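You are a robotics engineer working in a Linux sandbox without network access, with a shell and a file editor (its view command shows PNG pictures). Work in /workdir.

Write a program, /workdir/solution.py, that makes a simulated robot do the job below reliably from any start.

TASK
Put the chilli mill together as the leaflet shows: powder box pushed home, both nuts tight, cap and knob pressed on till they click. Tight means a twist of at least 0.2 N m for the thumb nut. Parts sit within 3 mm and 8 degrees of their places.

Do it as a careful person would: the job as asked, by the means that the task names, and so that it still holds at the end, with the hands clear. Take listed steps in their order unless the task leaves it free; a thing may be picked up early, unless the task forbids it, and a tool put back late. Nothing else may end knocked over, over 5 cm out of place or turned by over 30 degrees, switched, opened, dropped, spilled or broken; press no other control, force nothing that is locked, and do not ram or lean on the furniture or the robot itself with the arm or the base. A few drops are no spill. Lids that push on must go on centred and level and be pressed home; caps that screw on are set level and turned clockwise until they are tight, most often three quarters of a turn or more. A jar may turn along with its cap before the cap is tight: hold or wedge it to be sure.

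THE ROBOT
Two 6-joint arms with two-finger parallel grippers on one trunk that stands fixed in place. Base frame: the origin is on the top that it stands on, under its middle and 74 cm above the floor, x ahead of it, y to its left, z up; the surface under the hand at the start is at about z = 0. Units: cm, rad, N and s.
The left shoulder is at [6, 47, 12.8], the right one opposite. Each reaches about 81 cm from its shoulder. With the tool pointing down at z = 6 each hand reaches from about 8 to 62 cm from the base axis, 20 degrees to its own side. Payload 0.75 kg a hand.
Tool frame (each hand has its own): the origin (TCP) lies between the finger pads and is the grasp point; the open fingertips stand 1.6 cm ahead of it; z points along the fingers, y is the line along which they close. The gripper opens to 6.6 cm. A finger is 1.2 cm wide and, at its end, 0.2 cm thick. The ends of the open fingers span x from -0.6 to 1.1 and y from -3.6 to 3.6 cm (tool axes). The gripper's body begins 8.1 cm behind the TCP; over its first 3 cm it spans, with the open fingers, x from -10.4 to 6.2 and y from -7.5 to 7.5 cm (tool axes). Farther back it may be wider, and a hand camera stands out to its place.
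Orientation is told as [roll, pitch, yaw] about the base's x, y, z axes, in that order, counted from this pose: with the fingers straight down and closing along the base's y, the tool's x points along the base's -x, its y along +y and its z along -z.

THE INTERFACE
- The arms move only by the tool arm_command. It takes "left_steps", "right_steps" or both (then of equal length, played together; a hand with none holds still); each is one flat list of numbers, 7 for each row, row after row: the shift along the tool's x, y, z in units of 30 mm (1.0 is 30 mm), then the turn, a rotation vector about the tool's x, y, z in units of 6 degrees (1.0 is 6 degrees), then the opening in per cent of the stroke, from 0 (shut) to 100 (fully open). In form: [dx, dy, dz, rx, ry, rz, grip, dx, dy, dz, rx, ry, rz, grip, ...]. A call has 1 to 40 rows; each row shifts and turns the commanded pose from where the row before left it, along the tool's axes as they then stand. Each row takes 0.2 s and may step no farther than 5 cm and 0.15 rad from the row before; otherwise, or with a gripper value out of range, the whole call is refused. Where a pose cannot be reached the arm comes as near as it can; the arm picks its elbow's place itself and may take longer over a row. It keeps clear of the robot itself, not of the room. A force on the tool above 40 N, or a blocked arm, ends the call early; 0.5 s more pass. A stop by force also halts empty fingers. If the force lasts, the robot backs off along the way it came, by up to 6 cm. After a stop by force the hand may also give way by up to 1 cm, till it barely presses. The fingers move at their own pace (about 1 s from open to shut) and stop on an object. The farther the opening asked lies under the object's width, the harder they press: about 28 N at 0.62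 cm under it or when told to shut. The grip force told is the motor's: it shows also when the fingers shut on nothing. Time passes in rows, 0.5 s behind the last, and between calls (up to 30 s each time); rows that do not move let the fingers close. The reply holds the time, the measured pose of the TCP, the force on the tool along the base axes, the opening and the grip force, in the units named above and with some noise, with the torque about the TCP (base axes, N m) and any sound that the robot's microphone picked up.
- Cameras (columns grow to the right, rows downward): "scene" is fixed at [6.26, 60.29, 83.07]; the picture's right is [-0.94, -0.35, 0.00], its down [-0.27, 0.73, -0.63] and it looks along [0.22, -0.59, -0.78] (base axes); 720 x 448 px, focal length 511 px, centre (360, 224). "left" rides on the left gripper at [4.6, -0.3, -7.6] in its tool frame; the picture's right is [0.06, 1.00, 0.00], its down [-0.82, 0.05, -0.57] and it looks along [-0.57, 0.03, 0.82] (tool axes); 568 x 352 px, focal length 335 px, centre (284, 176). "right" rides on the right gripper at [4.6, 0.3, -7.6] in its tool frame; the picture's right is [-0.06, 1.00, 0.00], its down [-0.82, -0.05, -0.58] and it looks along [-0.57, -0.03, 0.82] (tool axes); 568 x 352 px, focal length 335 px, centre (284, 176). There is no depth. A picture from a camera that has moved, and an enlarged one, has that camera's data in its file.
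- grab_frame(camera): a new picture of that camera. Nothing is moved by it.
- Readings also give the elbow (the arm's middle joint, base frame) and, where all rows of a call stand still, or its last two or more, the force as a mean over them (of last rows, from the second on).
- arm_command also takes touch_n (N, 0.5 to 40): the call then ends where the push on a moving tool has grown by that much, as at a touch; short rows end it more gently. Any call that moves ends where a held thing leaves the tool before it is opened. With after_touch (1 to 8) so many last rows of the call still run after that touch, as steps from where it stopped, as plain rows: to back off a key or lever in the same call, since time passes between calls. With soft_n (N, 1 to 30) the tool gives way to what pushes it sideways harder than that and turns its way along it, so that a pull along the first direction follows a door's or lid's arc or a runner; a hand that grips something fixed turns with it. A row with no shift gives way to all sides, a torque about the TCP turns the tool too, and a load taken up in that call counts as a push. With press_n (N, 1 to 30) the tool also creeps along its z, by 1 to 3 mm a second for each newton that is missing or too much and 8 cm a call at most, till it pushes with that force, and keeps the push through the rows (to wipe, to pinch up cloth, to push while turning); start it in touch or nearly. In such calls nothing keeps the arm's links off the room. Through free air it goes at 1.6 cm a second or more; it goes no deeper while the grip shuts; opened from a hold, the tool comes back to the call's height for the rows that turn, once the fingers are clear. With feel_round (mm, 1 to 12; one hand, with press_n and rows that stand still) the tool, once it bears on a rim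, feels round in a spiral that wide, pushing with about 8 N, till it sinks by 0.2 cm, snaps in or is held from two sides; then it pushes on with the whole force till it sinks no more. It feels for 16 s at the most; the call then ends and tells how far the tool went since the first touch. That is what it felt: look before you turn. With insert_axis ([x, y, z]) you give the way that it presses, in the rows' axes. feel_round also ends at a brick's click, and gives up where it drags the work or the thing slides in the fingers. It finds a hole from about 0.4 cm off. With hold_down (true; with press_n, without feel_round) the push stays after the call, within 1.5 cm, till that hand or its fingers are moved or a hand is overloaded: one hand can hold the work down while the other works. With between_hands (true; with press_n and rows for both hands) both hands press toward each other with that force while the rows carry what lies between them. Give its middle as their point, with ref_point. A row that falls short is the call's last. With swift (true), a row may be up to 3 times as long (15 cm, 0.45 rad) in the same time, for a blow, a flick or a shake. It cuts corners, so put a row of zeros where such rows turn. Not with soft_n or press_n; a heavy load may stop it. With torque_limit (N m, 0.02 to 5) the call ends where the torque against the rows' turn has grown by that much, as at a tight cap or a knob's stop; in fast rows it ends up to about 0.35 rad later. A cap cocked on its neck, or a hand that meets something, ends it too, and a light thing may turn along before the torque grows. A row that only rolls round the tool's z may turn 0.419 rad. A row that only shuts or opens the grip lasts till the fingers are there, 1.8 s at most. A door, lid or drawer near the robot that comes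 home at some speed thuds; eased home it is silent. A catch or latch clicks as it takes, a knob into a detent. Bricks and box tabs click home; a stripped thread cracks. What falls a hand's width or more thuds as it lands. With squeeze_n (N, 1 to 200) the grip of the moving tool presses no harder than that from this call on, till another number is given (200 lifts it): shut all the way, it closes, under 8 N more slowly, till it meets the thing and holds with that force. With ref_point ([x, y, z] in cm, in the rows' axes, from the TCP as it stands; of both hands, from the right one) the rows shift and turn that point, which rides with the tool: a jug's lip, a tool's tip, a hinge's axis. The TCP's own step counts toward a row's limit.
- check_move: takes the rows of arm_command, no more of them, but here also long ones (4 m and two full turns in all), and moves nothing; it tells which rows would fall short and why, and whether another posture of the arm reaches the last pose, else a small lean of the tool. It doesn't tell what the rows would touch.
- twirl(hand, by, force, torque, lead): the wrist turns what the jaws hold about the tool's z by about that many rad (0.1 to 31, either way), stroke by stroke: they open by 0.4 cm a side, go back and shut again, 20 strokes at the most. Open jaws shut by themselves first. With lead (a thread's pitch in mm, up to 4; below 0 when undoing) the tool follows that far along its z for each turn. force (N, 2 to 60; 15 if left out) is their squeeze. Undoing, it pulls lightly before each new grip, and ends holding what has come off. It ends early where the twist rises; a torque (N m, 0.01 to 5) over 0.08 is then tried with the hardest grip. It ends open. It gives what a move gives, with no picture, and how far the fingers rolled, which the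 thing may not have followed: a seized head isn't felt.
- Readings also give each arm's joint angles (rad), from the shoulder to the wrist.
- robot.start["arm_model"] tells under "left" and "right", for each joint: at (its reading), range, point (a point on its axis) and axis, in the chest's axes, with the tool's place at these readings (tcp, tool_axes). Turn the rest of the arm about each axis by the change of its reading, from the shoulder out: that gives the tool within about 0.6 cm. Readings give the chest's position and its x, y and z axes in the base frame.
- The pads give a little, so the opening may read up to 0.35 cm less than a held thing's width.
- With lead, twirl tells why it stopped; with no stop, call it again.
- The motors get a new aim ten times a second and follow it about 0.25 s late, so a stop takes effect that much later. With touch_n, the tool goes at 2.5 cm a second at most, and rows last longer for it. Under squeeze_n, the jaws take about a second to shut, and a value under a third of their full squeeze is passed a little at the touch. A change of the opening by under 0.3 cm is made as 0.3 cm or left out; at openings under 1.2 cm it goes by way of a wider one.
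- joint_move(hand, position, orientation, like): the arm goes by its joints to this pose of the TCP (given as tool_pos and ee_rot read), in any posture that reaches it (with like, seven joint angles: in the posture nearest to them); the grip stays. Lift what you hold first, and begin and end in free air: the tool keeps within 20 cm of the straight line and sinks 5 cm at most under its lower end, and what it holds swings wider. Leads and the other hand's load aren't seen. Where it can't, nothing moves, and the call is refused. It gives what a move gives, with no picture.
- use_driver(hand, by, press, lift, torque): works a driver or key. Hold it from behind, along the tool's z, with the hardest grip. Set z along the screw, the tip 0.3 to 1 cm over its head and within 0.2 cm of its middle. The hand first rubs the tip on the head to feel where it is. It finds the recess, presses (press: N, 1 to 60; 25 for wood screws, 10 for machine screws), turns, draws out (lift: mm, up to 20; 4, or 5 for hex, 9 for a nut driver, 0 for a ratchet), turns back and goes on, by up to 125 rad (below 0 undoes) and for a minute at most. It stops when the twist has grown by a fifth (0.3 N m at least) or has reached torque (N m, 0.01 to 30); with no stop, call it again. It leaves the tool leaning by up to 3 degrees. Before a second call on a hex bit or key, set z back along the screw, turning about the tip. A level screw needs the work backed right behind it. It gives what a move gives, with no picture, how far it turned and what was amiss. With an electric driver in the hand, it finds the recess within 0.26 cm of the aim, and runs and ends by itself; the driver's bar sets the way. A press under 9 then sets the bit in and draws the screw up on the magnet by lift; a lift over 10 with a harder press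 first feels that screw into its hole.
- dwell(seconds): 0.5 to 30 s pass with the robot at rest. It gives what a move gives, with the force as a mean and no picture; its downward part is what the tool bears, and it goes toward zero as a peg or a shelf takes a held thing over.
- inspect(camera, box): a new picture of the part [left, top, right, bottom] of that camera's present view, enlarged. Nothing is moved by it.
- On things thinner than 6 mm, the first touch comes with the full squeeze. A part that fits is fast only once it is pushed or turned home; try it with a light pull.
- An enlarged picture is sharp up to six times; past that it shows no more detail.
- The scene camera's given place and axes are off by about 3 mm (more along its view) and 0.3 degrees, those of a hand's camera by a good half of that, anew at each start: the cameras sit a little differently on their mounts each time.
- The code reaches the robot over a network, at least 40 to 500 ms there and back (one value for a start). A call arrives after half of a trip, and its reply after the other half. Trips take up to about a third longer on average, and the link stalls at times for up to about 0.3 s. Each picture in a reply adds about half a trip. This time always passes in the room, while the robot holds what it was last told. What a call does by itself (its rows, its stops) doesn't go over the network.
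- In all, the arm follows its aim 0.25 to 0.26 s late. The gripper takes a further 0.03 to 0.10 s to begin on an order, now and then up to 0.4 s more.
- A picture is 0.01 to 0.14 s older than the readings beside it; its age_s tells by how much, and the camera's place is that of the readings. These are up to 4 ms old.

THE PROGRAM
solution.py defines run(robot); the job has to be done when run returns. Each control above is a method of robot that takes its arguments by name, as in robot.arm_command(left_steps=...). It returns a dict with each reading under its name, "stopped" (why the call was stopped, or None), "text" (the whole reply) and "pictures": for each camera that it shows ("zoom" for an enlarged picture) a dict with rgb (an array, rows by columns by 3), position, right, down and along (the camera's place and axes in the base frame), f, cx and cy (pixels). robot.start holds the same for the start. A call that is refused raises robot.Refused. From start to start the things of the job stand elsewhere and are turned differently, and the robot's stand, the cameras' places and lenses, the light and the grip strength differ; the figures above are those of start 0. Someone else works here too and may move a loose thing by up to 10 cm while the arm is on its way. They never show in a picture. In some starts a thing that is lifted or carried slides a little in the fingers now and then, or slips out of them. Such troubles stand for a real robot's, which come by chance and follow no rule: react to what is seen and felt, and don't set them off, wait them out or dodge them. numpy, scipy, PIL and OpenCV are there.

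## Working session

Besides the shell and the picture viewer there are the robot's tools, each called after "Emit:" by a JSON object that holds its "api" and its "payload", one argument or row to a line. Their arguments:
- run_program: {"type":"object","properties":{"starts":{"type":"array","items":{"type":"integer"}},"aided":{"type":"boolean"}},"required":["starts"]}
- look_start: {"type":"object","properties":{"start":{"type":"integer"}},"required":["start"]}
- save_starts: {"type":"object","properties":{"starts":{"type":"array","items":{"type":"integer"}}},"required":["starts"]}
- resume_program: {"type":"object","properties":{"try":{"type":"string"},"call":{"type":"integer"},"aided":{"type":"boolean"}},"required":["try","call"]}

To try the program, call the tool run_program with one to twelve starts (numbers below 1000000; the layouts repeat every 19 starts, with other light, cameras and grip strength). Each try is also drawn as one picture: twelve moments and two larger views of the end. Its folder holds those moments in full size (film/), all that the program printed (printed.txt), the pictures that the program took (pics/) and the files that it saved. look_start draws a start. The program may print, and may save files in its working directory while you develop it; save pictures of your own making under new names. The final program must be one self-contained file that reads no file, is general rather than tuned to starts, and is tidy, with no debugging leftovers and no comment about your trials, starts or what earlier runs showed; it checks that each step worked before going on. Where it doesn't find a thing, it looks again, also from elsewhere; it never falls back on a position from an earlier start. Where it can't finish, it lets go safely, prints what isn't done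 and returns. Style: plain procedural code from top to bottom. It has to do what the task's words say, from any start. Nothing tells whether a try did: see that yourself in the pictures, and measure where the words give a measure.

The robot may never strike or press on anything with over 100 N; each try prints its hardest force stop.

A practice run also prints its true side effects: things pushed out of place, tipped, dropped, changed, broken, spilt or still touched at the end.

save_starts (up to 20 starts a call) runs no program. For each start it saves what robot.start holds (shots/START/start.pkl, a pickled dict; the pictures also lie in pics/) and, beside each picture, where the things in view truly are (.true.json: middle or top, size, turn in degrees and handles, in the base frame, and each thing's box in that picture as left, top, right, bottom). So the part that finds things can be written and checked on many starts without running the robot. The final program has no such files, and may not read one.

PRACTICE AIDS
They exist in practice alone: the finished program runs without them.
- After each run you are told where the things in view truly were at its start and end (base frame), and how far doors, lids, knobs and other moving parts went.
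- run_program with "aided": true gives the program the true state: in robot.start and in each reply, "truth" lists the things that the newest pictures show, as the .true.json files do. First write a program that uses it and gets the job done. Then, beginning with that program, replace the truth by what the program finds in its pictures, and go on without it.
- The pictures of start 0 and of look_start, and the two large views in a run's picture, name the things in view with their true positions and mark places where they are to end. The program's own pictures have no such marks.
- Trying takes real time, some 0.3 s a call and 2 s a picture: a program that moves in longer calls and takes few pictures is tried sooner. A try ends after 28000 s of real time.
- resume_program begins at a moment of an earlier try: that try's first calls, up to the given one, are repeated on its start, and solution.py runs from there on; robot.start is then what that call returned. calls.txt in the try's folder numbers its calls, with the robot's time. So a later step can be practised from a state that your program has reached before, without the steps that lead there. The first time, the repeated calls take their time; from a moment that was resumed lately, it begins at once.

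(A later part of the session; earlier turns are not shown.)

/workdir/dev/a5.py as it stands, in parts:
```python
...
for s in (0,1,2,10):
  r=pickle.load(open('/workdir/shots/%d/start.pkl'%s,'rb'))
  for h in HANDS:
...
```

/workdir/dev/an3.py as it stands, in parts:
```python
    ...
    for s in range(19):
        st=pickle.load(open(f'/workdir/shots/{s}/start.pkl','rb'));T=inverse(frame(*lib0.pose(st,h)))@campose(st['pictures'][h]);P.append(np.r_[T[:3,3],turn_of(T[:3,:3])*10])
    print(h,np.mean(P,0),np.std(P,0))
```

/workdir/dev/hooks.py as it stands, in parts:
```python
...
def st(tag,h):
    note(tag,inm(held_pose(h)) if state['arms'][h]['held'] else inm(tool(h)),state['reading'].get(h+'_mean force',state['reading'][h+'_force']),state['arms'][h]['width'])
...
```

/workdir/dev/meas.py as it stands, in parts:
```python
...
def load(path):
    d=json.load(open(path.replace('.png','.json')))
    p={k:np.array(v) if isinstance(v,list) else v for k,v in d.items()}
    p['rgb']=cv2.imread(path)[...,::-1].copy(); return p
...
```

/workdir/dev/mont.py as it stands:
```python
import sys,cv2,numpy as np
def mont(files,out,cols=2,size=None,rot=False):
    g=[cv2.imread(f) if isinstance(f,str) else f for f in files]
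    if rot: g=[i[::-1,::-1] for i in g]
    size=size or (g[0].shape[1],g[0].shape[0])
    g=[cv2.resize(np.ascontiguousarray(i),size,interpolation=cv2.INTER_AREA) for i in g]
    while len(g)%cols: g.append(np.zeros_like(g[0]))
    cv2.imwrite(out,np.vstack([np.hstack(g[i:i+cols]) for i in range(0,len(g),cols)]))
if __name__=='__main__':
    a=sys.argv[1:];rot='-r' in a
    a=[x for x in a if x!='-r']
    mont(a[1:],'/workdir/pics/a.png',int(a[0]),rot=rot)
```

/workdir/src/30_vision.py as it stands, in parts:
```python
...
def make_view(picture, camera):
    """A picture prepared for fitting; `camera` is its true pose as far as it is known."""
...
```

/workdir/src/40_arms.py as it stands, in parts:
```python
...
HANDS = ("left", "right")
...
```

View /workdir/pics/a.png

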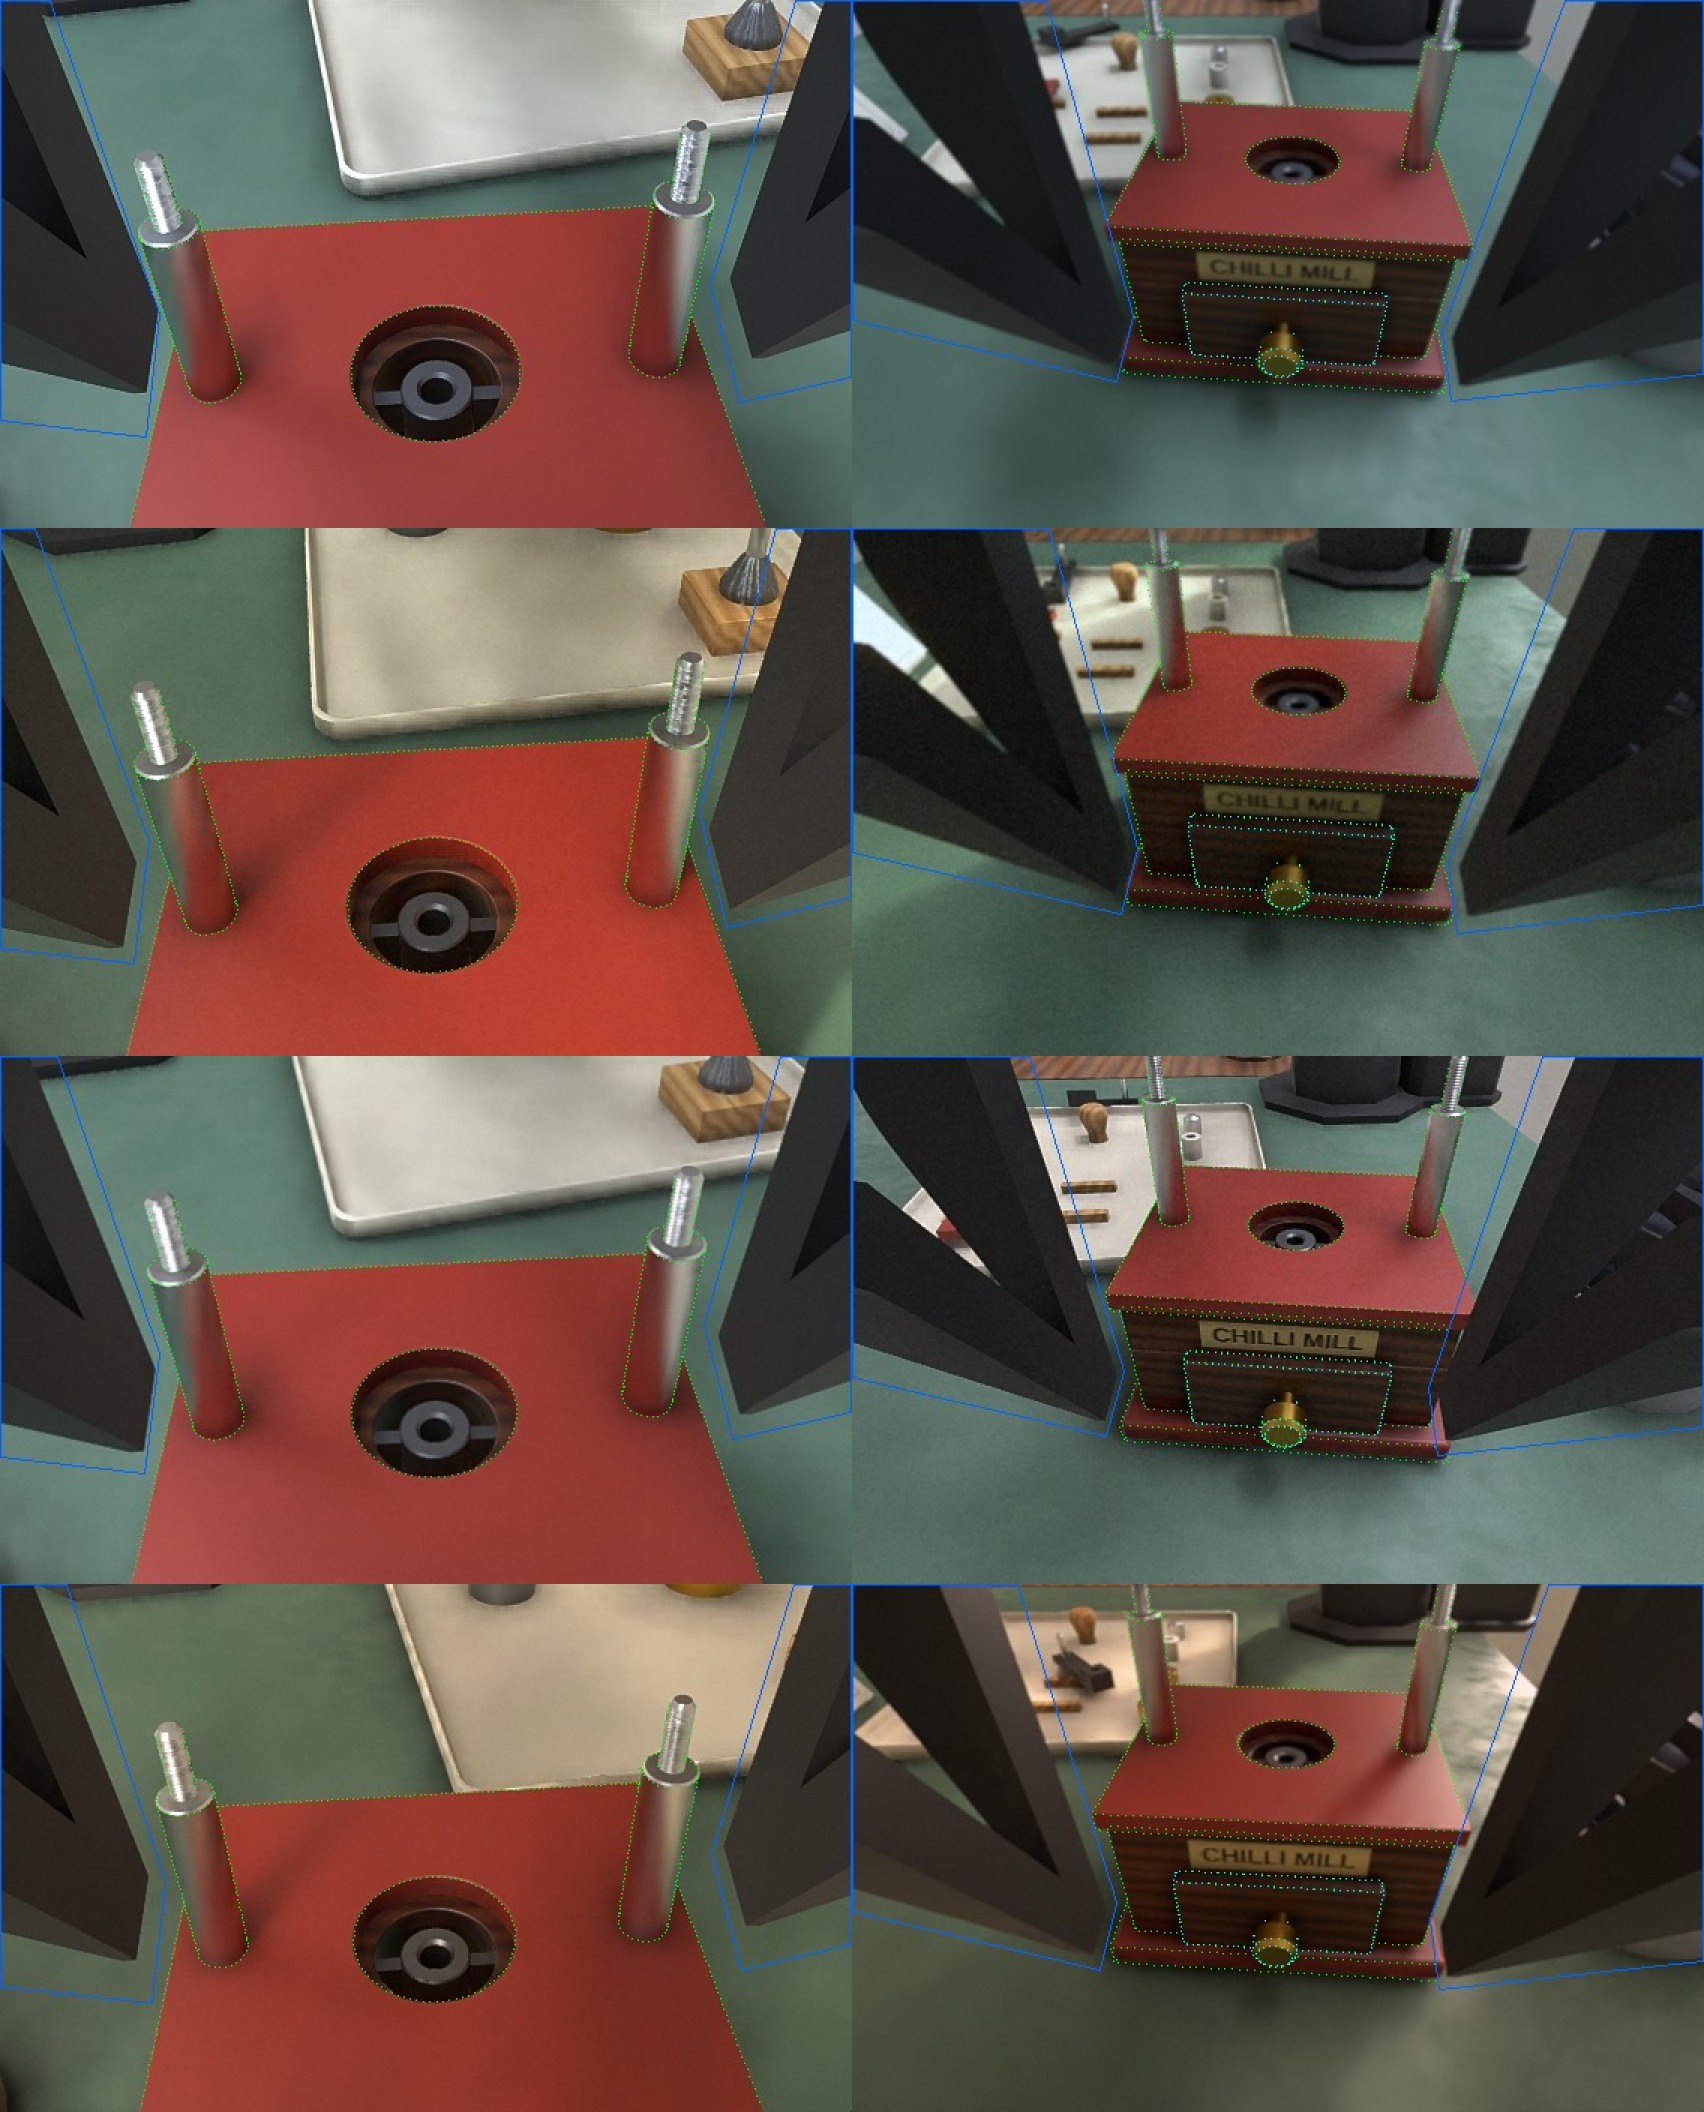

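```bash
cd /workdir/dev; ls ../shots | tr '\n' ' '; echo; ls -d ../runs/*/ | while read d; do [ -f $d/log.txt ] && n=$(ls $d/v*.pkl 2>/dev/null | wc -l) && [ $n -gt 60 ] && echo -n "$(basename $d):$n "; done; echo; cat > c7.py <<'E'
import re,glob,collections,numpy as np,sys
R=collections.defaultdict(list)
for f in sorted(glob.glob('/workdir/runs/0[45]*/log.txt')):
    r=f.split('/')[3]
    if int(r[:3])<int(sys.argv[1]): continue
    for l in open(f):
        w=l.split()
        if len(w)<4: continue
        if w[2] in('gauge','meas'):
            name=w[4] if w[3] in('first','second') else w[3]
            sh=[(float(a),int(b)) for a,b in re.findall(r' (\d\.\d\d)/(\d+) \(',l)]
            R[w[2]+' '+name].append((max(s for s,_ in sh),max(c for _,c in sh),r,w[0]))
            an=re.findall(r' ([lr])(\d\.\d\d)/(\d+)',l)
            own='l' if name in('box','spindle','ring','hopper') else 'r'
            for h,s,c in an: R['anchor %s %s'%('own' if h==own else 'watch',name)].append((float(s),int(c),r,w[0]))
            if len(an)<2: R['lost view '+name].append((0,0,r,w[0]))
        if w[2]=='mill': R['sight'].append((float(w[4]),int(w[5]),r,w[0]))
        if w[2]=='seen': R['seen '+w[3]].append((float(w[9]),0,r,w[0]))
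for k in sorted(R):
    a=sorted(R[k]);s=np.array([x[0] for x in a])
    print('%-22s n%4d'%(k,len(a)),np.percentile(s,[2,10,50]).round(2),'mincount',min(x[1] for x in a),' '.join('%.2f/%d@%s:%s'%(x[0],x[1],x[2].replace('_start','/'),x[3]) for x in a[:3]))
E
python3 c7.py 49
```

```text
0 1 10 11 12 13 14 15 16 17 18 2 3 4 5 6 7 8 9 
040_start29:72 044_start19:105 044_start26:129 044_start29:133 049_start0:146 049_start13:195 049_start14:75 049_start4:191 049_start6:98 049_start8:93 051_start29:63 052_start0:95 052_start1:237 052_start11:141 052_start12:66 052_start14:264 052_start15:197 052_start17:199 052_start18:63 052_start2:94 052_start3:200 052_start5:66 052_start7:106 053_start11:65 054_start2:72 054_start3:71 054_start4:93 055_start0:131 055_start1:421 055_start2:64 055_start3:101 055_start4:63 055_start5:150 056_start38:194 056_start40:198 056_start42:199 056_start43:113 056_start44:213 056_start45:197 058_start38:71 059_start103:201 059_start108:200 059_start111:196 
anchor own bar         n 173 [0.44 0.47 0.66] mincount 27 0.42/108@052/0:317 0.42/108@052/0:317 0.44/34@052/11:370
anchor own box         n  35 [0.46 0.52 0.6 ] mincount 91 0.41/91@049/14:94 0.48/99@049/0:132 0.51/167@059/100:107
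anchor own cap         n 119 [0.52 0.56 0.65] mincount 136 0.50/165@056/38:716 0.50/165@056/38:716 0.52/136@056/40:710
anchor own crank       n 157 [0.41 0.52 0.66] mincount 39 0.41/133@056/38:657 0.41/133@056/38:657 0.41/134@056/40:661
anchor own hopper      n 104 [0.47 0.49 0.59] mincount 73 0.46/121@052/14:256 0.46/121@052/14:256 0.47/118@052/17:261
anchor own knob        n 106 [0.53 0.56 0.66] mincount 107 0.47/142@049/13:758 0.52/157@049/4:759 0.53/108@052/1:922
anchor own nut         n 140 [0.54 0.6  0.72] mincount 71 0.46/137@049/13:481 0.49/84@049/13:375 0.54/168@052/14:607
anchor own ring        n 129 [0.44 0.49 0.58] mincount 73 0.40/75@052/17:203 0.41/78@052/17:210 0.42/81@052/0:211
anchor own spacer      n  76 [0.52 0.56 0.65] mincount 93 0.49/111@052/14:649 0.52/110@056/38:556 0.53/109@056/38:559
anchor own spindle     n 118 [0.65 0.71 0.8 ] mincount 41 0.55/58@049/14:134 0.58/41@055/5:218 0.64/67@049/0:172
anchor watch bar       n 178 [0.41 0.48 0.59] mincount 105 0.40/147@052/14:358 0.40/147@052/14:358 0.41/146@049/0:321
anchor watch box       n 159 [0.69 0.72 0.76] mincount 50 0.67/190@049/8:97 0.68/187@049/8:111 0.68/190@049/8:117
anchor watch cap       n 119 [0.5  0.54 0.67] mincount 251 0.49/271@052/17:707 0.49/271@052/17:707 0.50/261@052/14:944
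anchor watch crank     n 157 [0.47 0.52 0.63] mincount 196 0.46/227@056/40:661 0.46/227@056/40:661 0.47/230@052/17:656
anchor watch hopper    n 104 [0.53 0.56 0.68] mincount 193 0.52/222@056/38:228 0.52/222@056/38:228 0.53/233@052/0:266
anchor watch knob      n 106 [0.52 0.56 0.66] mincount 272 0.52/272@052/17:815 0.52/272@052/17:815 0.52/273@052/14:1008
anchor watch nut       n 140 [0.51 0.53 0.67] mincount 156 0.50/165@049/0:459 0.51/156@049/0:442 0.51/163@049/0:462
anchor watch ring      n 129 [0.66 0.68 0.74] mincount 217 0.63/223@052/11:194 0.64/224@056/38:180 0.65/217@056/38:173
anchor watch spacer    n  76 [0.52 0.57 0.66] mincount 213 0.51/253@052/17:606 0.51/253@052/17:606 0.53/259@052/14:654
anchor watch spindle   n 122 [0.69 0.72 0.77] mincount 193 0.69/194@052/7:154 0.69/201@052/11:155 0.69/201@052/11:155
gauge bar              n 129 [0.52 0.62 0.76] mincount 77 0.49/104@055/5:281 0.50/106@055/5:324 0.51/107@055/5:284
gauge box              n 124 [0.62 0.65 0.72] mincount 28 0.61/92@052/0:71 0.62/60@049/6:290 0.62/84@052/14:82
gauge cap              n  61 [0.4  0.46 0.77] mincount 6 0.33/8@052/1:725 0.39/7@052/1:690 0.44/8@052/1:692
gauge crank            n  58 [0.34 0.39 0.64] mincount 62 0.32/62@052/14:792 0.33/64@052/14:790 0.38/68@052/14:844
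gauge hopper           n  65 [0.63 0.64 0.72] mincount 124 0.61/134@052/7:257 0.63/124@049/4:283 0.63/136@056/42:244
gauge knob             n  46 [0.52 0.55 0.62] mincount 30 0.47/32@049/13:716 0.53/39@056/45:757 0.54/33@056/42:801
gauge nut              n  82 [0.61 0.64 0.8 ] mincount 36 0.59/39@049/0:462 0.60/39@049/0:442 0.61/42@049/0:459
gauge ring             n  85 [0.51 0.54 0.63] mincount 59 0.44/71@052/7:210 0.51/81@056/40:186 0.51/85@052/7:187
gauge spacer           n  46 [0.65 0.7  0.79] mincount 20 0.64/25@059/111:600 0.65/27@056/45:596 0.68/20@052/17:601
gauge spindle          n  74 [0.5  0.54 0.6 ] mincount 36 0.46/50@052/11:133 0.50/53@052/11:141 0.51/55@052/0:149
lost view bar          n   9 [0. 0. 0.] mincount 0 0.00/0@052/11:332 0.00/0@052/11:364 0.00/0@052/11:370
lost view box          n 124 [0. 0. 0.] mincount 0 0.00/0@049/0:101 0.00/0@049/0:106 0.00/0@049/0:109
lost view spindle      n   4 [0. 0. 0.] mincount 0 0.00/0@055/5:203 0.00/0@055/5:210 0.00/0@055/5:224
meas bar               n  51 [0.32 0.62 0.77] mincount 48 0.31/81@053/11:405 0.32/86@053/11:403 0.39/48@052/11:405
meas box               n  35 [0.3  0.31 0.41] mincount 28 0.30/28@059/100:107 0.30/28@059/100:129 0.30/28@059/113:91
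meas cap               n  58 [0.59 0.61 0.71] mincount 33 0.56/35@059/111:724 0.59/33@056/40:716 0.59/35@052/14:982
meas crank             n  99 [0.51 0.54 0.64] mincount 41 0.45/74@052/14:883 0.50/87@049/4:650 0.51/95@052/14:869
meas hopper            n  39 [0.57 0.62 0.71] mincount 112 0.57/112@056/38:228 0.57/112@056/38:228 0.58/116@049/4:294
meas knob              n  60 [0.41 0.56 0.65] mincount 15 0.40/23@056/45:775 0.41/24@056/42:824 0.43/25@056/45:797
meas nut               n  58 [0.64 0.66 0.74] mincount 57 0.64/57@056/38:419 0.64/58@056/42:571 0.65/59@052/14:481
meas ring              n  44 [0.48 0.59 0.63] mincount 42 0.39/42@049/14:175 0.49/52@052/0:224 0.53/55@059/108:223
meas spacer            n  30 [0.64 0.67 0.73] mincount 46 0.63/46@056/40:589 0.65/48@056/40:589 0.65/50@059/111:605
meas spindle           n  48 [0.55 0.61 0.66] mincount 63 0.46/81@052/0:162 0.56/98@052/0:162 0.60/105@059/111:163
seen bar               n  58 [1.78 2.02 2.12] mincount 0 1.64/0@055/2:177 1.77/0@055/2:175 1.82/0@055/1:770
seen box               n  74 [0.78 1.25 1.42] mincount 0 0.07/0@052/12:56 0.47/0@056/44:82 1.15/0@059/100:68
seen cap               n  70 [0.   0.   0.56] mincount 0 0.00/0@055/1:103 0.00/0@055/1:134 0.00/0@055/1:162
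seen crank             n 144 [0.71 1.4  2.01] mincount 0 0.00/0@051/29:545 0.69/0@052/14:718 0.69/0@052/14:727
seen hopper            n  54 [1.39 1.48 1.62] mincount 0 0.08/0@054/4:361 1.39/0@054/4:333 1.39/0@054/4:335
seen knob              n  76 [1.56 2.21 2.58] mincount 0 0.92/0@055/1:840 1.11/0@055/1:838 2.01/0@055/1:868
seen nut               n 390 [2.08 2.21 2.36] mincount 0 0.00/0@054/0:26 0.54/0@049/0:415 1.26/0@049/13:353
seen ring              n  85 [1.06 1.47 1.86] mincount 0 0.00/0@055/4:85 0.82/0@054/4:200 1.18/0@054/4:250
seen spacer            n  57 [0.  0.1 1.5] mincount 0 0.00/0@055/0:170 0.00/0@055/0:316 0.00/0@055/0:333
seen spindle           n  41 [0.52 0.69 1.61] mincount 0 0.46/0@055/5:160 0.54/0@055/5:114 0.56/0@055/5:178
seen stand             n  32 [1.48 1.58 1.7 ] mincount 0 1.38/0@052/5:101 1.54/0@052/12:127 1.58/0@049/0:139
sight                  n 678 [0.5  0.56 0.73] mincount 37 0.21/51@052/11:372 0.23/56@052/11:369 0.42/153@052/14:357
```

Emit:
{"api": "save_starts", "payload": {
  "starts": [100,113,114,115,116,117,118,119,120,121,122,123,124,125,126,127,128,129,130,131]
}}

```text
shots/100: start.pkl, pics/000_scene.true.json, pics/000_right.true.json, pics/000_left.true.json
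shots/113: start.pkl, pics/000_scene.true.json, pics/000_right.true.json, pics/000_left.true.json
shots/114: start.pkl, pics/000_scene.true.json, pics/000_right.true.json, pics/000_left.true.json
shots/115: start.pkl, pics/000_scene.true.json, pics/000_right.true.json, pics/000_left.true.json
shots/116: start.pkl, pics/000_scene.true.json, pics/000_right.true.json, pics/000_left.true.json
shots/117: start.pkl, pics/000_scene.true.json, pics/000_right.true.json, pics/000_left.true.json
shots/118: start.pkl, pics/000_scene.true.json, pics/000_right.true.json, pics/000_left.true.json
shots/119: start.pkl, pics/000_scene.true.json, pics/000_right.true.json, pics/000_left.true.json
shots/120: start.pkl, pics/000_scene.true.json, pics/000_right.true.json, pics/000_left.true.json
shots/121: start.pkl, pics/000_scene.true.json, pics/000_right.true.json, pics/000_left.true.json
shots/122: start.pkl, pics/000_scene.true.json, pics/000_right.true.json, pics/000_left.true.json
shots/123: start.pkl, pics/000_scene.true.json, pics/000_right.true.json, pics/000_left.true.json
shots/124: start.pkl, pics/000_scene.true.json, pics/000_right.true.json, pics/000_left.true.json
shots/125: start.pkl, pics/000_scene.true.json, pics/000_right.true.json, pics/000_left.true.json
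shots/126: start.pkl, pics/000_scene.true.json, pics/000_right.true.json, pics/000_left.true.json
shots/127: start.pkl, pics/000_scene.true.json, pics/000_right.true.json, pics/000_left.true.json
shots/128: start.pkl, pics/000_scene.true.json, pics/000_right.true.json, pics/000_left.true.json
shots/129: start.pkl, pics/000_scene.true.json, pics/000_right.true.json, pics/000_left.true.json
shots/130: start.pkl, pics/000_scene.true.json, pics/000_right.true.json, pics/000_left.true.json
shots/131: start.pkl, pics/000_scene.true.json, pics/000_right.true.json, pics/000_left.true.json
```

Emit:
{"api": "save_starts", "payload": {
  "starts": [132,133,134,135,136,137,138,139,140,141,142,143,144,145,146,147,148,149,150,151]
}}

```text
shots/132: start.pkl, pics/000_scene.true.json, pics/000_right.true.json, pics/000_left.true.json
shots/133: start.pkl, pics/000_scene.true.json, pics/000_right.true.json, pics/000_left.true.json
shots/134: start.pkl, pics/000_scene.true.json, pics/000_right.true.json, pics/000_left.true.json
shots/135: start.pkl, pics/000_scene.true.json, pics/000_right.true.json, pics/000_left.true.json
shots/136: start.pkl, pics/000_scene.true.json, pics/000_right.true.json, pics/000_left.true.json
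shots/137: start.pkl, pics/000_scene.true.json, pics/000_right.true.json, pics/000_left.true.json
shots/138: start.pkl, pics/000_scene.true.json, pics/000_right.true.json, pics/000_left.true.json
shots/139: start.pkl, pics/000_scene.true.json, pics/000_right.true.json, pics/000_left.true.json
shots/140: start.pkl, pics/000_scene.true.json, pics/000_right.true.json, pics/000_left.true.json
shots/141: start.pkl, pics/000_scene.true.json, pics/000_right.true.json, pics/000_left.true.json
shots/142: start.pkl, pics/000_scene.true.json, pics/000_right.true.json, pics/000_left.true.json
shots/143: start.pkl, pics/000_scene.true.json, pics/000_right.true.json, pics/000_left.true.json
shots/144: start.pkl, pics/000_scene.true.json, pics/000_right.true.json, pics/000_left.true.json
shots/145: start.pkl, pics/000_scene.true.json, pics/000_right.true.json, pics/000_left.true.json
shots/146: start.pkl, pics/000_scene.true.json, pics/000_right.true.json, pics/000_left.true.json
shots/147: start.pkl, pics/000_scene.true.json, pics/000_right.true.json, pics/000_left.true.json
shots/148: start.pkl, pics/000_scene.true.json, pics/000_right.true.json, pics/000_left.true.json
shots/149: start.pkl, pics/000_scene.true.json, pics/000_right.true.json, pics/000_left.true.json
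shots/150: start.pkl, pics/000_scene.true.json, pics/000_right.true.json, pics/000_left.true.json
shots/151: start.pkl, pics/000_scene.true.json, pics/000_right.true.json, pics/000_left.true.json
```

Emit:
{"api": "save_starts", "payload": {
  "starts": [152,153,154,155,156,157,158,159,160,161,162,163,164,165,166,167,168,169,170,171]
}}

```text
shots/152: start.pkl, pics/000_scene.true.json, pics/000_right.true.json, pics/000_left.true.json
shots/153: start.pkl, pics/000_scene.true.json, pics/000_right.true.json, pics/000_left.true.json
shots/154: start.pkl, pics/000_scene.true.json, pics/000_right.true.json, pics/000_left.true.json
shots/155: start.pkl, pics/000_scene.true.json, pics/000_right.true.json, pics/000_left.true.json
shots/156: start.pkl, pics/000_scene.true.json, pics/000_right.true.json, pics/000_left.true.json
shots/157: start.pkl, pics/000_scene.true.json, pics/000_right.true.json, pics/000_left.true.json
shots/158: start.pkl, pics/000_scene.true.json, pics/000_right.true.json, pics/000_left.true.json
shots/159: start.pkl, pics/000_scene.true.json, pics/000_right.true.json, pics/000_left.true.json
shots/160: start.pkl, pics/000_scene.true.json, pics/000_right.true.json, pics/000_left.true.json
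shots/161: start.pkl, pics/000_scene.true.json, pics/000_right.true.json, pics/000_left.true.json
shots/162: start.pkl, pics/000_scene.true.json, pics/000_right.true.json, pics/000_left.true.json
shots/163: start.pkl, pics/000_scene.true.json, pics/000_right.true.json, pics/000_left.true.json
shots/164: start.pkl, pics/000_scene.true.json, pics/000_right.true.json, pics/000_left.true.json
shots/165: start.pkl, pics/000_scene.true.json, pics/000_right.true.json, pics/000_left.true.json
shots/166: start.pkl, pics/000_scene.true.json, pics/000_right.true.json, pics/000_left.true.json
shots/167: start.pkl, pics/000_scene.true.json, pics/000_right.true.json, pics/000_left.true.json
shots/168: start.pkl, pics/000_scene.true.json, pics/000_right.true.json, pics/000_left.true.json
shots/169: start.pkl, pics/000_scene.true.json, pics/000_right.true.json, pics/000_left.true.json
shots/170: start.pkl, pics/000_scene.true.json, pics/000_right.true.json, pics/000_left.true.json
shots/171: start.pkl, pics/000_scene.true.json, pics/000_right.true.json, pics/000_left.true.json
```

```bash
cd /workdir/dev; cat > c8.py <<'E'
from src import *
import os
def softness(rgb):
    g=rgb.astype(np.float32).mean(2)
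    def grad(s):
        b=cv2.GaussianBlur(g,(0,0),s);return np.hypot(cv2.Sobel(b,-1,1,0),cv2.Sobel(b,-1,0,1))
    a,b=grad(.6),grad(2.0);a=cv2.dilate(a,np.ones((3,3)))
    k=b>np.percentile(b,99);r=np.median(a[k]/b[k])
    return np.sqrt(max((4-.36*r*r)/(r*r-1),0))
def stats(p):
    v=make_view(p,np.eye(4));gr=(v['scale']-.012)/2
    return softness(p['rgb']),gr[0]*1000,gr[1]*1000,np.median(p['rgb'].mean(2)),np.percentile(p['rgb'].mean(2),95)
if __name__=='__main__':
    R={}
    for s in sorted(map(int,os.listdir('/workdir/shots'))):
        S=pickle.load(open('/workdir/shots/%d/start.pkl'%s,'rb'))
        R[s]=[stats(S['pictures'][h]) for h in HANDS]
    A=np.array(list(R.values()));print(np.percentile(A.reshape(-1,5),[0,10,50,90,100],axis=0))
    for s in R: print(s,' | '.join('%.2f %4.1f %4.1f %3d'%x[:4] for x in R[s]),end='    ' if list(R).index(s)%3!=2 else '\n')
    pickle.dump(R,open('cams.pkl','wb'))
E
python3 c8.py
```

```text
[[  0.35   6.39   3.56  59.33 147.  ]
 [  0.46   7.84   4.3   69.47 163.03]
 [  0.64  11.16   6.62  82.5  187.5 ]
 [  0.87  16.42  10.5   94.33 218.8 ]
 [  1.04  20.32  13.69 113.67 254.  ]]
0 1.01  7.9  4.3  83 | 0.69 13.4  7.6  77    1 0.55 15.0  9.2  86 | 0.64 18.3 12.3  73    2 0.74 11.3  6.9  64 | 0.37  6.7  4.0  86
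3 0.41 11.1  5.9  74 | 0.47  7.7  4.0  87    4 0.60 10.2  6.1  79 | 0.70  8.3  4.9 104    5 0.83 16.2  9.9  66 | 0.47 14.8  9.4  71
6 0.78 15.5 10.1  71 | 0.49 10.7  6.3  75    7 0.88  9.7  5.0  86 | 0.68 15.2 10.2  85    8 0.59  9.8  5.0  84 | 0.84 14.0  9.2  87
9 0.63  8.8  4.9  94 | 0.61 10.9  6.7  96    10 0.44 12.3  7.1  69 | 0.63 13.2  8.4  69    11 0.54 11.7  6.8  76 | 0.65 12.5  7.9  85
12 0.66 14.9  9.4  80 | 0.62  8.2  4.0  89    13 0.38 16.1  9.7  87 | 0.63  9.8  5.1  84    14 0.84 18.8 11.6  67 | 0.60  9.4  5.2  89
15 0.75 11.9  6.9  78 | 0.36  9.7  5.5  83    16 0.72 11.7  6.9  76 | 0.86  6.6  3.6  94    17 0.96 16.0 10.1  83 | 0.54  6.7  3.8  92
18 0.46 12.3  7.2  80 | 0.54  8.8  5.0  91    100 0.96 20.2 12.7  70 | 0.59 10.5  6.6  97    113 1.04  8.3  4.5  79 | 0.49  7.1  4.1  83
114 0.53 10.0  5.9  86 | 0.85  9.3  5.5  78    115 0.48 10.1  5.5  89 | 0.61 10.6  6.3  92    116 0.64 16.8 11.3  81 | 0.63  6.8  3.9  76
117 0.48 16.2 10.5 101 | 0.68 12.4  7.6  97    118 0.60  9.1  4.9  72 | 0.54  7.9  4.3  87    119 0.72 12.2  6.8  80 | 0.52 12.3  7.9  88
120 0.76  9.0  4.9 100 | 0.66  8.3  4.6  94    121 0.47  9.9  5.3  91 | 0.66  7.1  4.0 103    122 0.44 15.0  8.9  77 | 0.57  8.7  4.8  84
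123 0.85  9.1  4.9  85 | 0.64  9.8  5.9 101    124 0.93 10.4  5.6  88 | 0.86 14.0  9.2  90    125 0.88  6.8  4.0  75 | 0.71  9.5  5.9  86
126 0.63 15.9  9.9  83 | 0.82 11.5  6.3  99    127 0.76 16.6 10.4  69 | 0.76  8.8  4.4  81    128 0.51 20.3 12.9  59 | 0.86  9.7  5.3  76
129 0.40  9.7  5.6  74 | 0.58  8.5  5.1  79    130 0.52 15.7  9.6  67 | 0.70 10.0  5.5  65    131 0.84 14.5 10.5  69 | 0.62 12.5  7.3  78
132 0.43 11.3  6.8  84 | 0.50 11.2  6.9  96    133 0.90  9.7  5.5  70 | 0.43 12.5  7.1  86    134 0.35 10.9  6.0  79 | 0.74  7.0  4.2  83
135 0.66 19.7 13.7  62 | 0.77 12.3  7.9  79    136 0.72 13.1  7.5  68 | 0.84 16.4 10.7  87    137 0.60 16.8 11.4  77 | 0.74 10.5  5.7  82
138 0.81  7.6  4.0  84 | 0.59 11.7  6.8  93    139 0.77  7.2  3.9  94 | 0.82 14.1  8.9  86    140 1.02  9.2  6.2  72 | 0.88 10.5  6.4  84
141 0.67  9.5  5.0  87 | 0.54 15.0  9.6  88    142 0.44 14.0  8.0  74 | 0.48  9.8  5.8  73    143 0.76 10.1  5.5  74 | 0.64 14.2  8.7  73
144 0.68 12.9  7.0  80 | 0.38  9.6  5.8  79    145 0.71 14.0  8.8 103 | 0.54  7.9  4.2 113    146 0.75 13.0  7.1  79 | 0.48 16.4 10.2  82
147 0.47 19.3 12.6  74 | 0.47 10.2  5.9  82    148 0.67 14.2  9.0 113 | 0.61 17.3 11.4  80    149 0.90  8.7  4.7  76 | 0.70 10.2  5.6  87
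150 0.53 17.7 11.8  69 | 0.55 10.5  6.3  86    151 0.48 12.1  7.7  82 | 0.62  7.3  4.2  86    152 0.38 12.2  7.5  92 | 0.91 14.3  8.5  83
153 0.70 19.3 12.8  70 | 0.73  7.7  4.5  86    154 0.62 16.2 10.2  84 | 0.55 10.0  6.1  80    155 0.57 17.9 11.1  90 | 0.70  9.4  5.8  90
156 0.89 18.1 12.3  73 | 0.81  9.8  5.7  96    157 0.92 12.3  6.9  74 | 0.57 14.1  9.2  84    158 0.99 11.1  6.6  63 | 0.62 10.3  6.0  74
159 0.69 13.2  9.3  82 | 0.88 16.8 10.5  85    160 0.67 13.3  8.2  63 | 0.49  7.7  4.3  75    161 0.46 13.3  7.8  84 | 0.56 10.8  6.5  94
162 0.48  8.6  4.8  65 | 0.73  7.8  4.3  68    163 0.46  9.7  6.2  66 | 0.81 11.9  7.5  84    164 0.69 10.4  6.1  74 | 0.50  9.8  5.9  71
165 0.57 10.9  5.9  77 | 0.45 13.9  8.2  78    166 0.75  8.8  5.3  62 | 0.80 13.2  7.8  81    167 0.77 15.2  9.4  78 | 0.57  6.4  3.8  85
168 0.74  9.4  5.4  76 | 0.64 13.9  8.6  85    169 0.56 13.7  8.5  74 | 0.44 14.2  9.2  81    170 0.67 15.3  9.8  85 | 0.80 13.3  7.8  89
171 0.44  8.4  4.9  80 | 0.46 12.4  6.6  88    
```

```bash
cd /workdir/dev; cat > c9.py <<'E'
from c8 import *
import re
for d in sorted(glob.glob('/workdir/runs/05[269]_*')):
    if not os.path.exists(d+'/log.txt'): continue
    L=open(d+'/log.txt').read().split('\n');out=[]
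    vs=sorted(glob.glob(d+'/v*.pkl'));st={'l':[],'r':[]};zs={'l':[],'r':[]}
    for f in vs[::3]:
        k,p=pickle.load(open(f,'rb'))[:2];(zs if p['f']>450 else st)[k['hand'][0]].append(stats(p)[:2])
    for h in 'lr':
        s=[float(l.split()[4]) for l in L[:25] if l.split()[2:4]==['mill',h]][:3]
        an=[float(x) for l in L for x in re.findall(r' %s(\d\.\d\d)/\d+'%h,l)]
        out.append('%s %s zoom %s survey %.2f anch %.2f/%.2f'%(h,np.median(st[h],0) if st[h] else '',np.median(zs[h],0) if zs[h] else '-',np.mean(s or [0]),np.median(an or [0]),min(an or [0])))
    print(d[-11:],*out,sep=' | ')
E
python3 c9.py
```

```text
/052_start0 | l [1.01 8.1 ] zoom [ 1.06 12.16] survey 0.63 anch 0.53/0.42 | r [ 0.71 14.27] zoom [ 0.68 12.14] survey 0.71 anch 0.72/0.42
/052_start1 | l [ 0.59 16.15] zoom [ 0.58 18.06] survey 0.69 anch 0.70/0.54 | r [ 0.62 19.57] zoom [ 0.62 18.51] survey 0.71 anch 0.65/0.49
052_start11 | l [ 0.55 11.85] zoom [ 0.57 14.47] survey 0.70 anch 0.56/0.41 | r [ 0.65 13.53] zoom [ 0.66 14.26] survey 0.70 anch 0.69/0.44
052_start12 | l [ 0.68 14.36] zoom - survey 0.69 anch 0.71/0.50 | r [0.64 8.62] zoom [0.62 7.98] survey 0.75 anch 0.76/0.71
052_start14 | l [ 0.82 16.97] zoom [ 0.84 19.36] survey 0.59 anch 0.53/0.40 | r [0.61 9.77] zoom [0.6  8.46] survey 0.68 anch 0.65/0.47
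052_start15 | l [ 0.76 11.75] zoom [ 0.78 14.12] survey 0.67 anch 0.64/0.50 | r [ 0.4  10.48] zoom [ 0.42 10.05] survey 0.76 anch 0.79/0.54
052_start17 | l [ 0.96 16.05] zoom [ 0.98 17.62] survey 0.55 anch 0.54/0.40 | r [0.55 8.19] zoom [0.58 8.43] survey 0.72 anch 0.66/0.46
052_start18 | l [ 0.48 12.55] zoom - survey 0.77 anch 0.71/0.55 | r [ 0.54 10.62] zoom [ 0.53 10.32] survey 0.80 anch 0.77/0.73
/052_start2 | l [ 0.75 12.13] zoom [ 0.75 14.32] survey 0.71 anch 0.61/0.49 | r [0.39 8.08] zoom [0.45 8.31] survey 0.79 anch 0.84/0.60
/052_start3 | l [ 0.48 11.49] zoom [ 0.46 14.64] survey 0.76 anch 0.74/0.58 | r [0.47 8.58] zoom [0.52 8.65] survey 0.77 anch 0.73/0.51
/052_start5 | l [ 0.84 16.8 ] zoom - survey 0.62 anch 0.59/0.46 | r [ 0.47 17.38] zoom [ 0.5  15.81] survey 0.76 anch 0.78/0.76
/052_start7 | l [0.91 9.41] zoom [ 0.93 12.28] survey 0.64 anch 0.58/0.45 | r [ 0.69 16.67] zoom [ 0.69 14.7 ] survey 0.64 anch 0.68/0.46
056_start38 | l [0.53 8.34] zoom [ 0.55 10.71] survey 0.79 anch 0.73/0.47 | r [0.9  9.93] zoom [0.91 9.04] survey 0.69 anch 0.58/0.41
056_start40 | l [ 0.91 10.46] zoom [ 0.94 12.14] survey 0.68 anch 0.56/0.45 | r [0.57 8.92] zoom [0.6  9.32] survey 0.74 anch 0.70/0.41
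056_start42 | l [0.58 9.11] zoom [ 0.6 11.3] survey 0.66 anch 0.70/0.57 | r [ 0.59 15.63] zoom [ 0.61 14.41] survey 0.68 anch 0.70/0.45
056_start43 | l [ 0.66 17.35] zoom [ 0.67 18.3 ] survey 0.67 anch 0.65/0.48 | r [0.63 7.16] zoom [0.64 7.71] survey 0.80 anch 0.70/0.54
056_start44 | l [ 0.55 15.37] zoom [ 0.54 18.62] survey 0.74 anch 0.72/0.47 | r [0.6  7.57] zoom [0.61 7.04] survey 0.70 anch 0.73/0.56
056_start45 | l [ 0.71 15.51] zoom [ 0.73 16.89] survey 0.68 anch 0.63/0.50 | r [ 0.56 14.3 ] zoom [ 0.59 14.24] survey 0.71 anch 0.70/0.50
59_start100 | l [ 1.01 20.33] zoom - survey 0.55 anch 0.52/0.51 | r [ 0.59 13.18] zoom [ 0.48 10.35] survey 0.76 anch 0.80/0.79
59_start103 | l [ 0.53 13.98] zoom [ 0.54 15.9 ] survey 0.69 anch 0.71/0.55 | r [ 0.64 10.38] zoom [ 0.66 10.33] survey 0.71 anch 0.69/0.54
59_start108 | l [0.88 9.97] zoom [ 0.87 14.65] survey 0.65 anch 0.59/0.47 | r [ 0.4  17.12] zoom [ 0.41 16.84] survey 0.74 anch 0.72/0.52
59_start111 | l [ 0.84 10.09] zoom [ 0.84 13.63] survey 0.70 anch 0.61/0.49 | r [ 0.56 10.18] zoom [0.6 9.5] survey 0.69 anch 0.74/0.55
59_start113 | l [1.03 8.8 ] zoom - survey 0.61 anch 0.55/0.54 | r [0.48 9.05] zoom [0.48 5.91] survey 0.80 anch 0.76/0.75
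```

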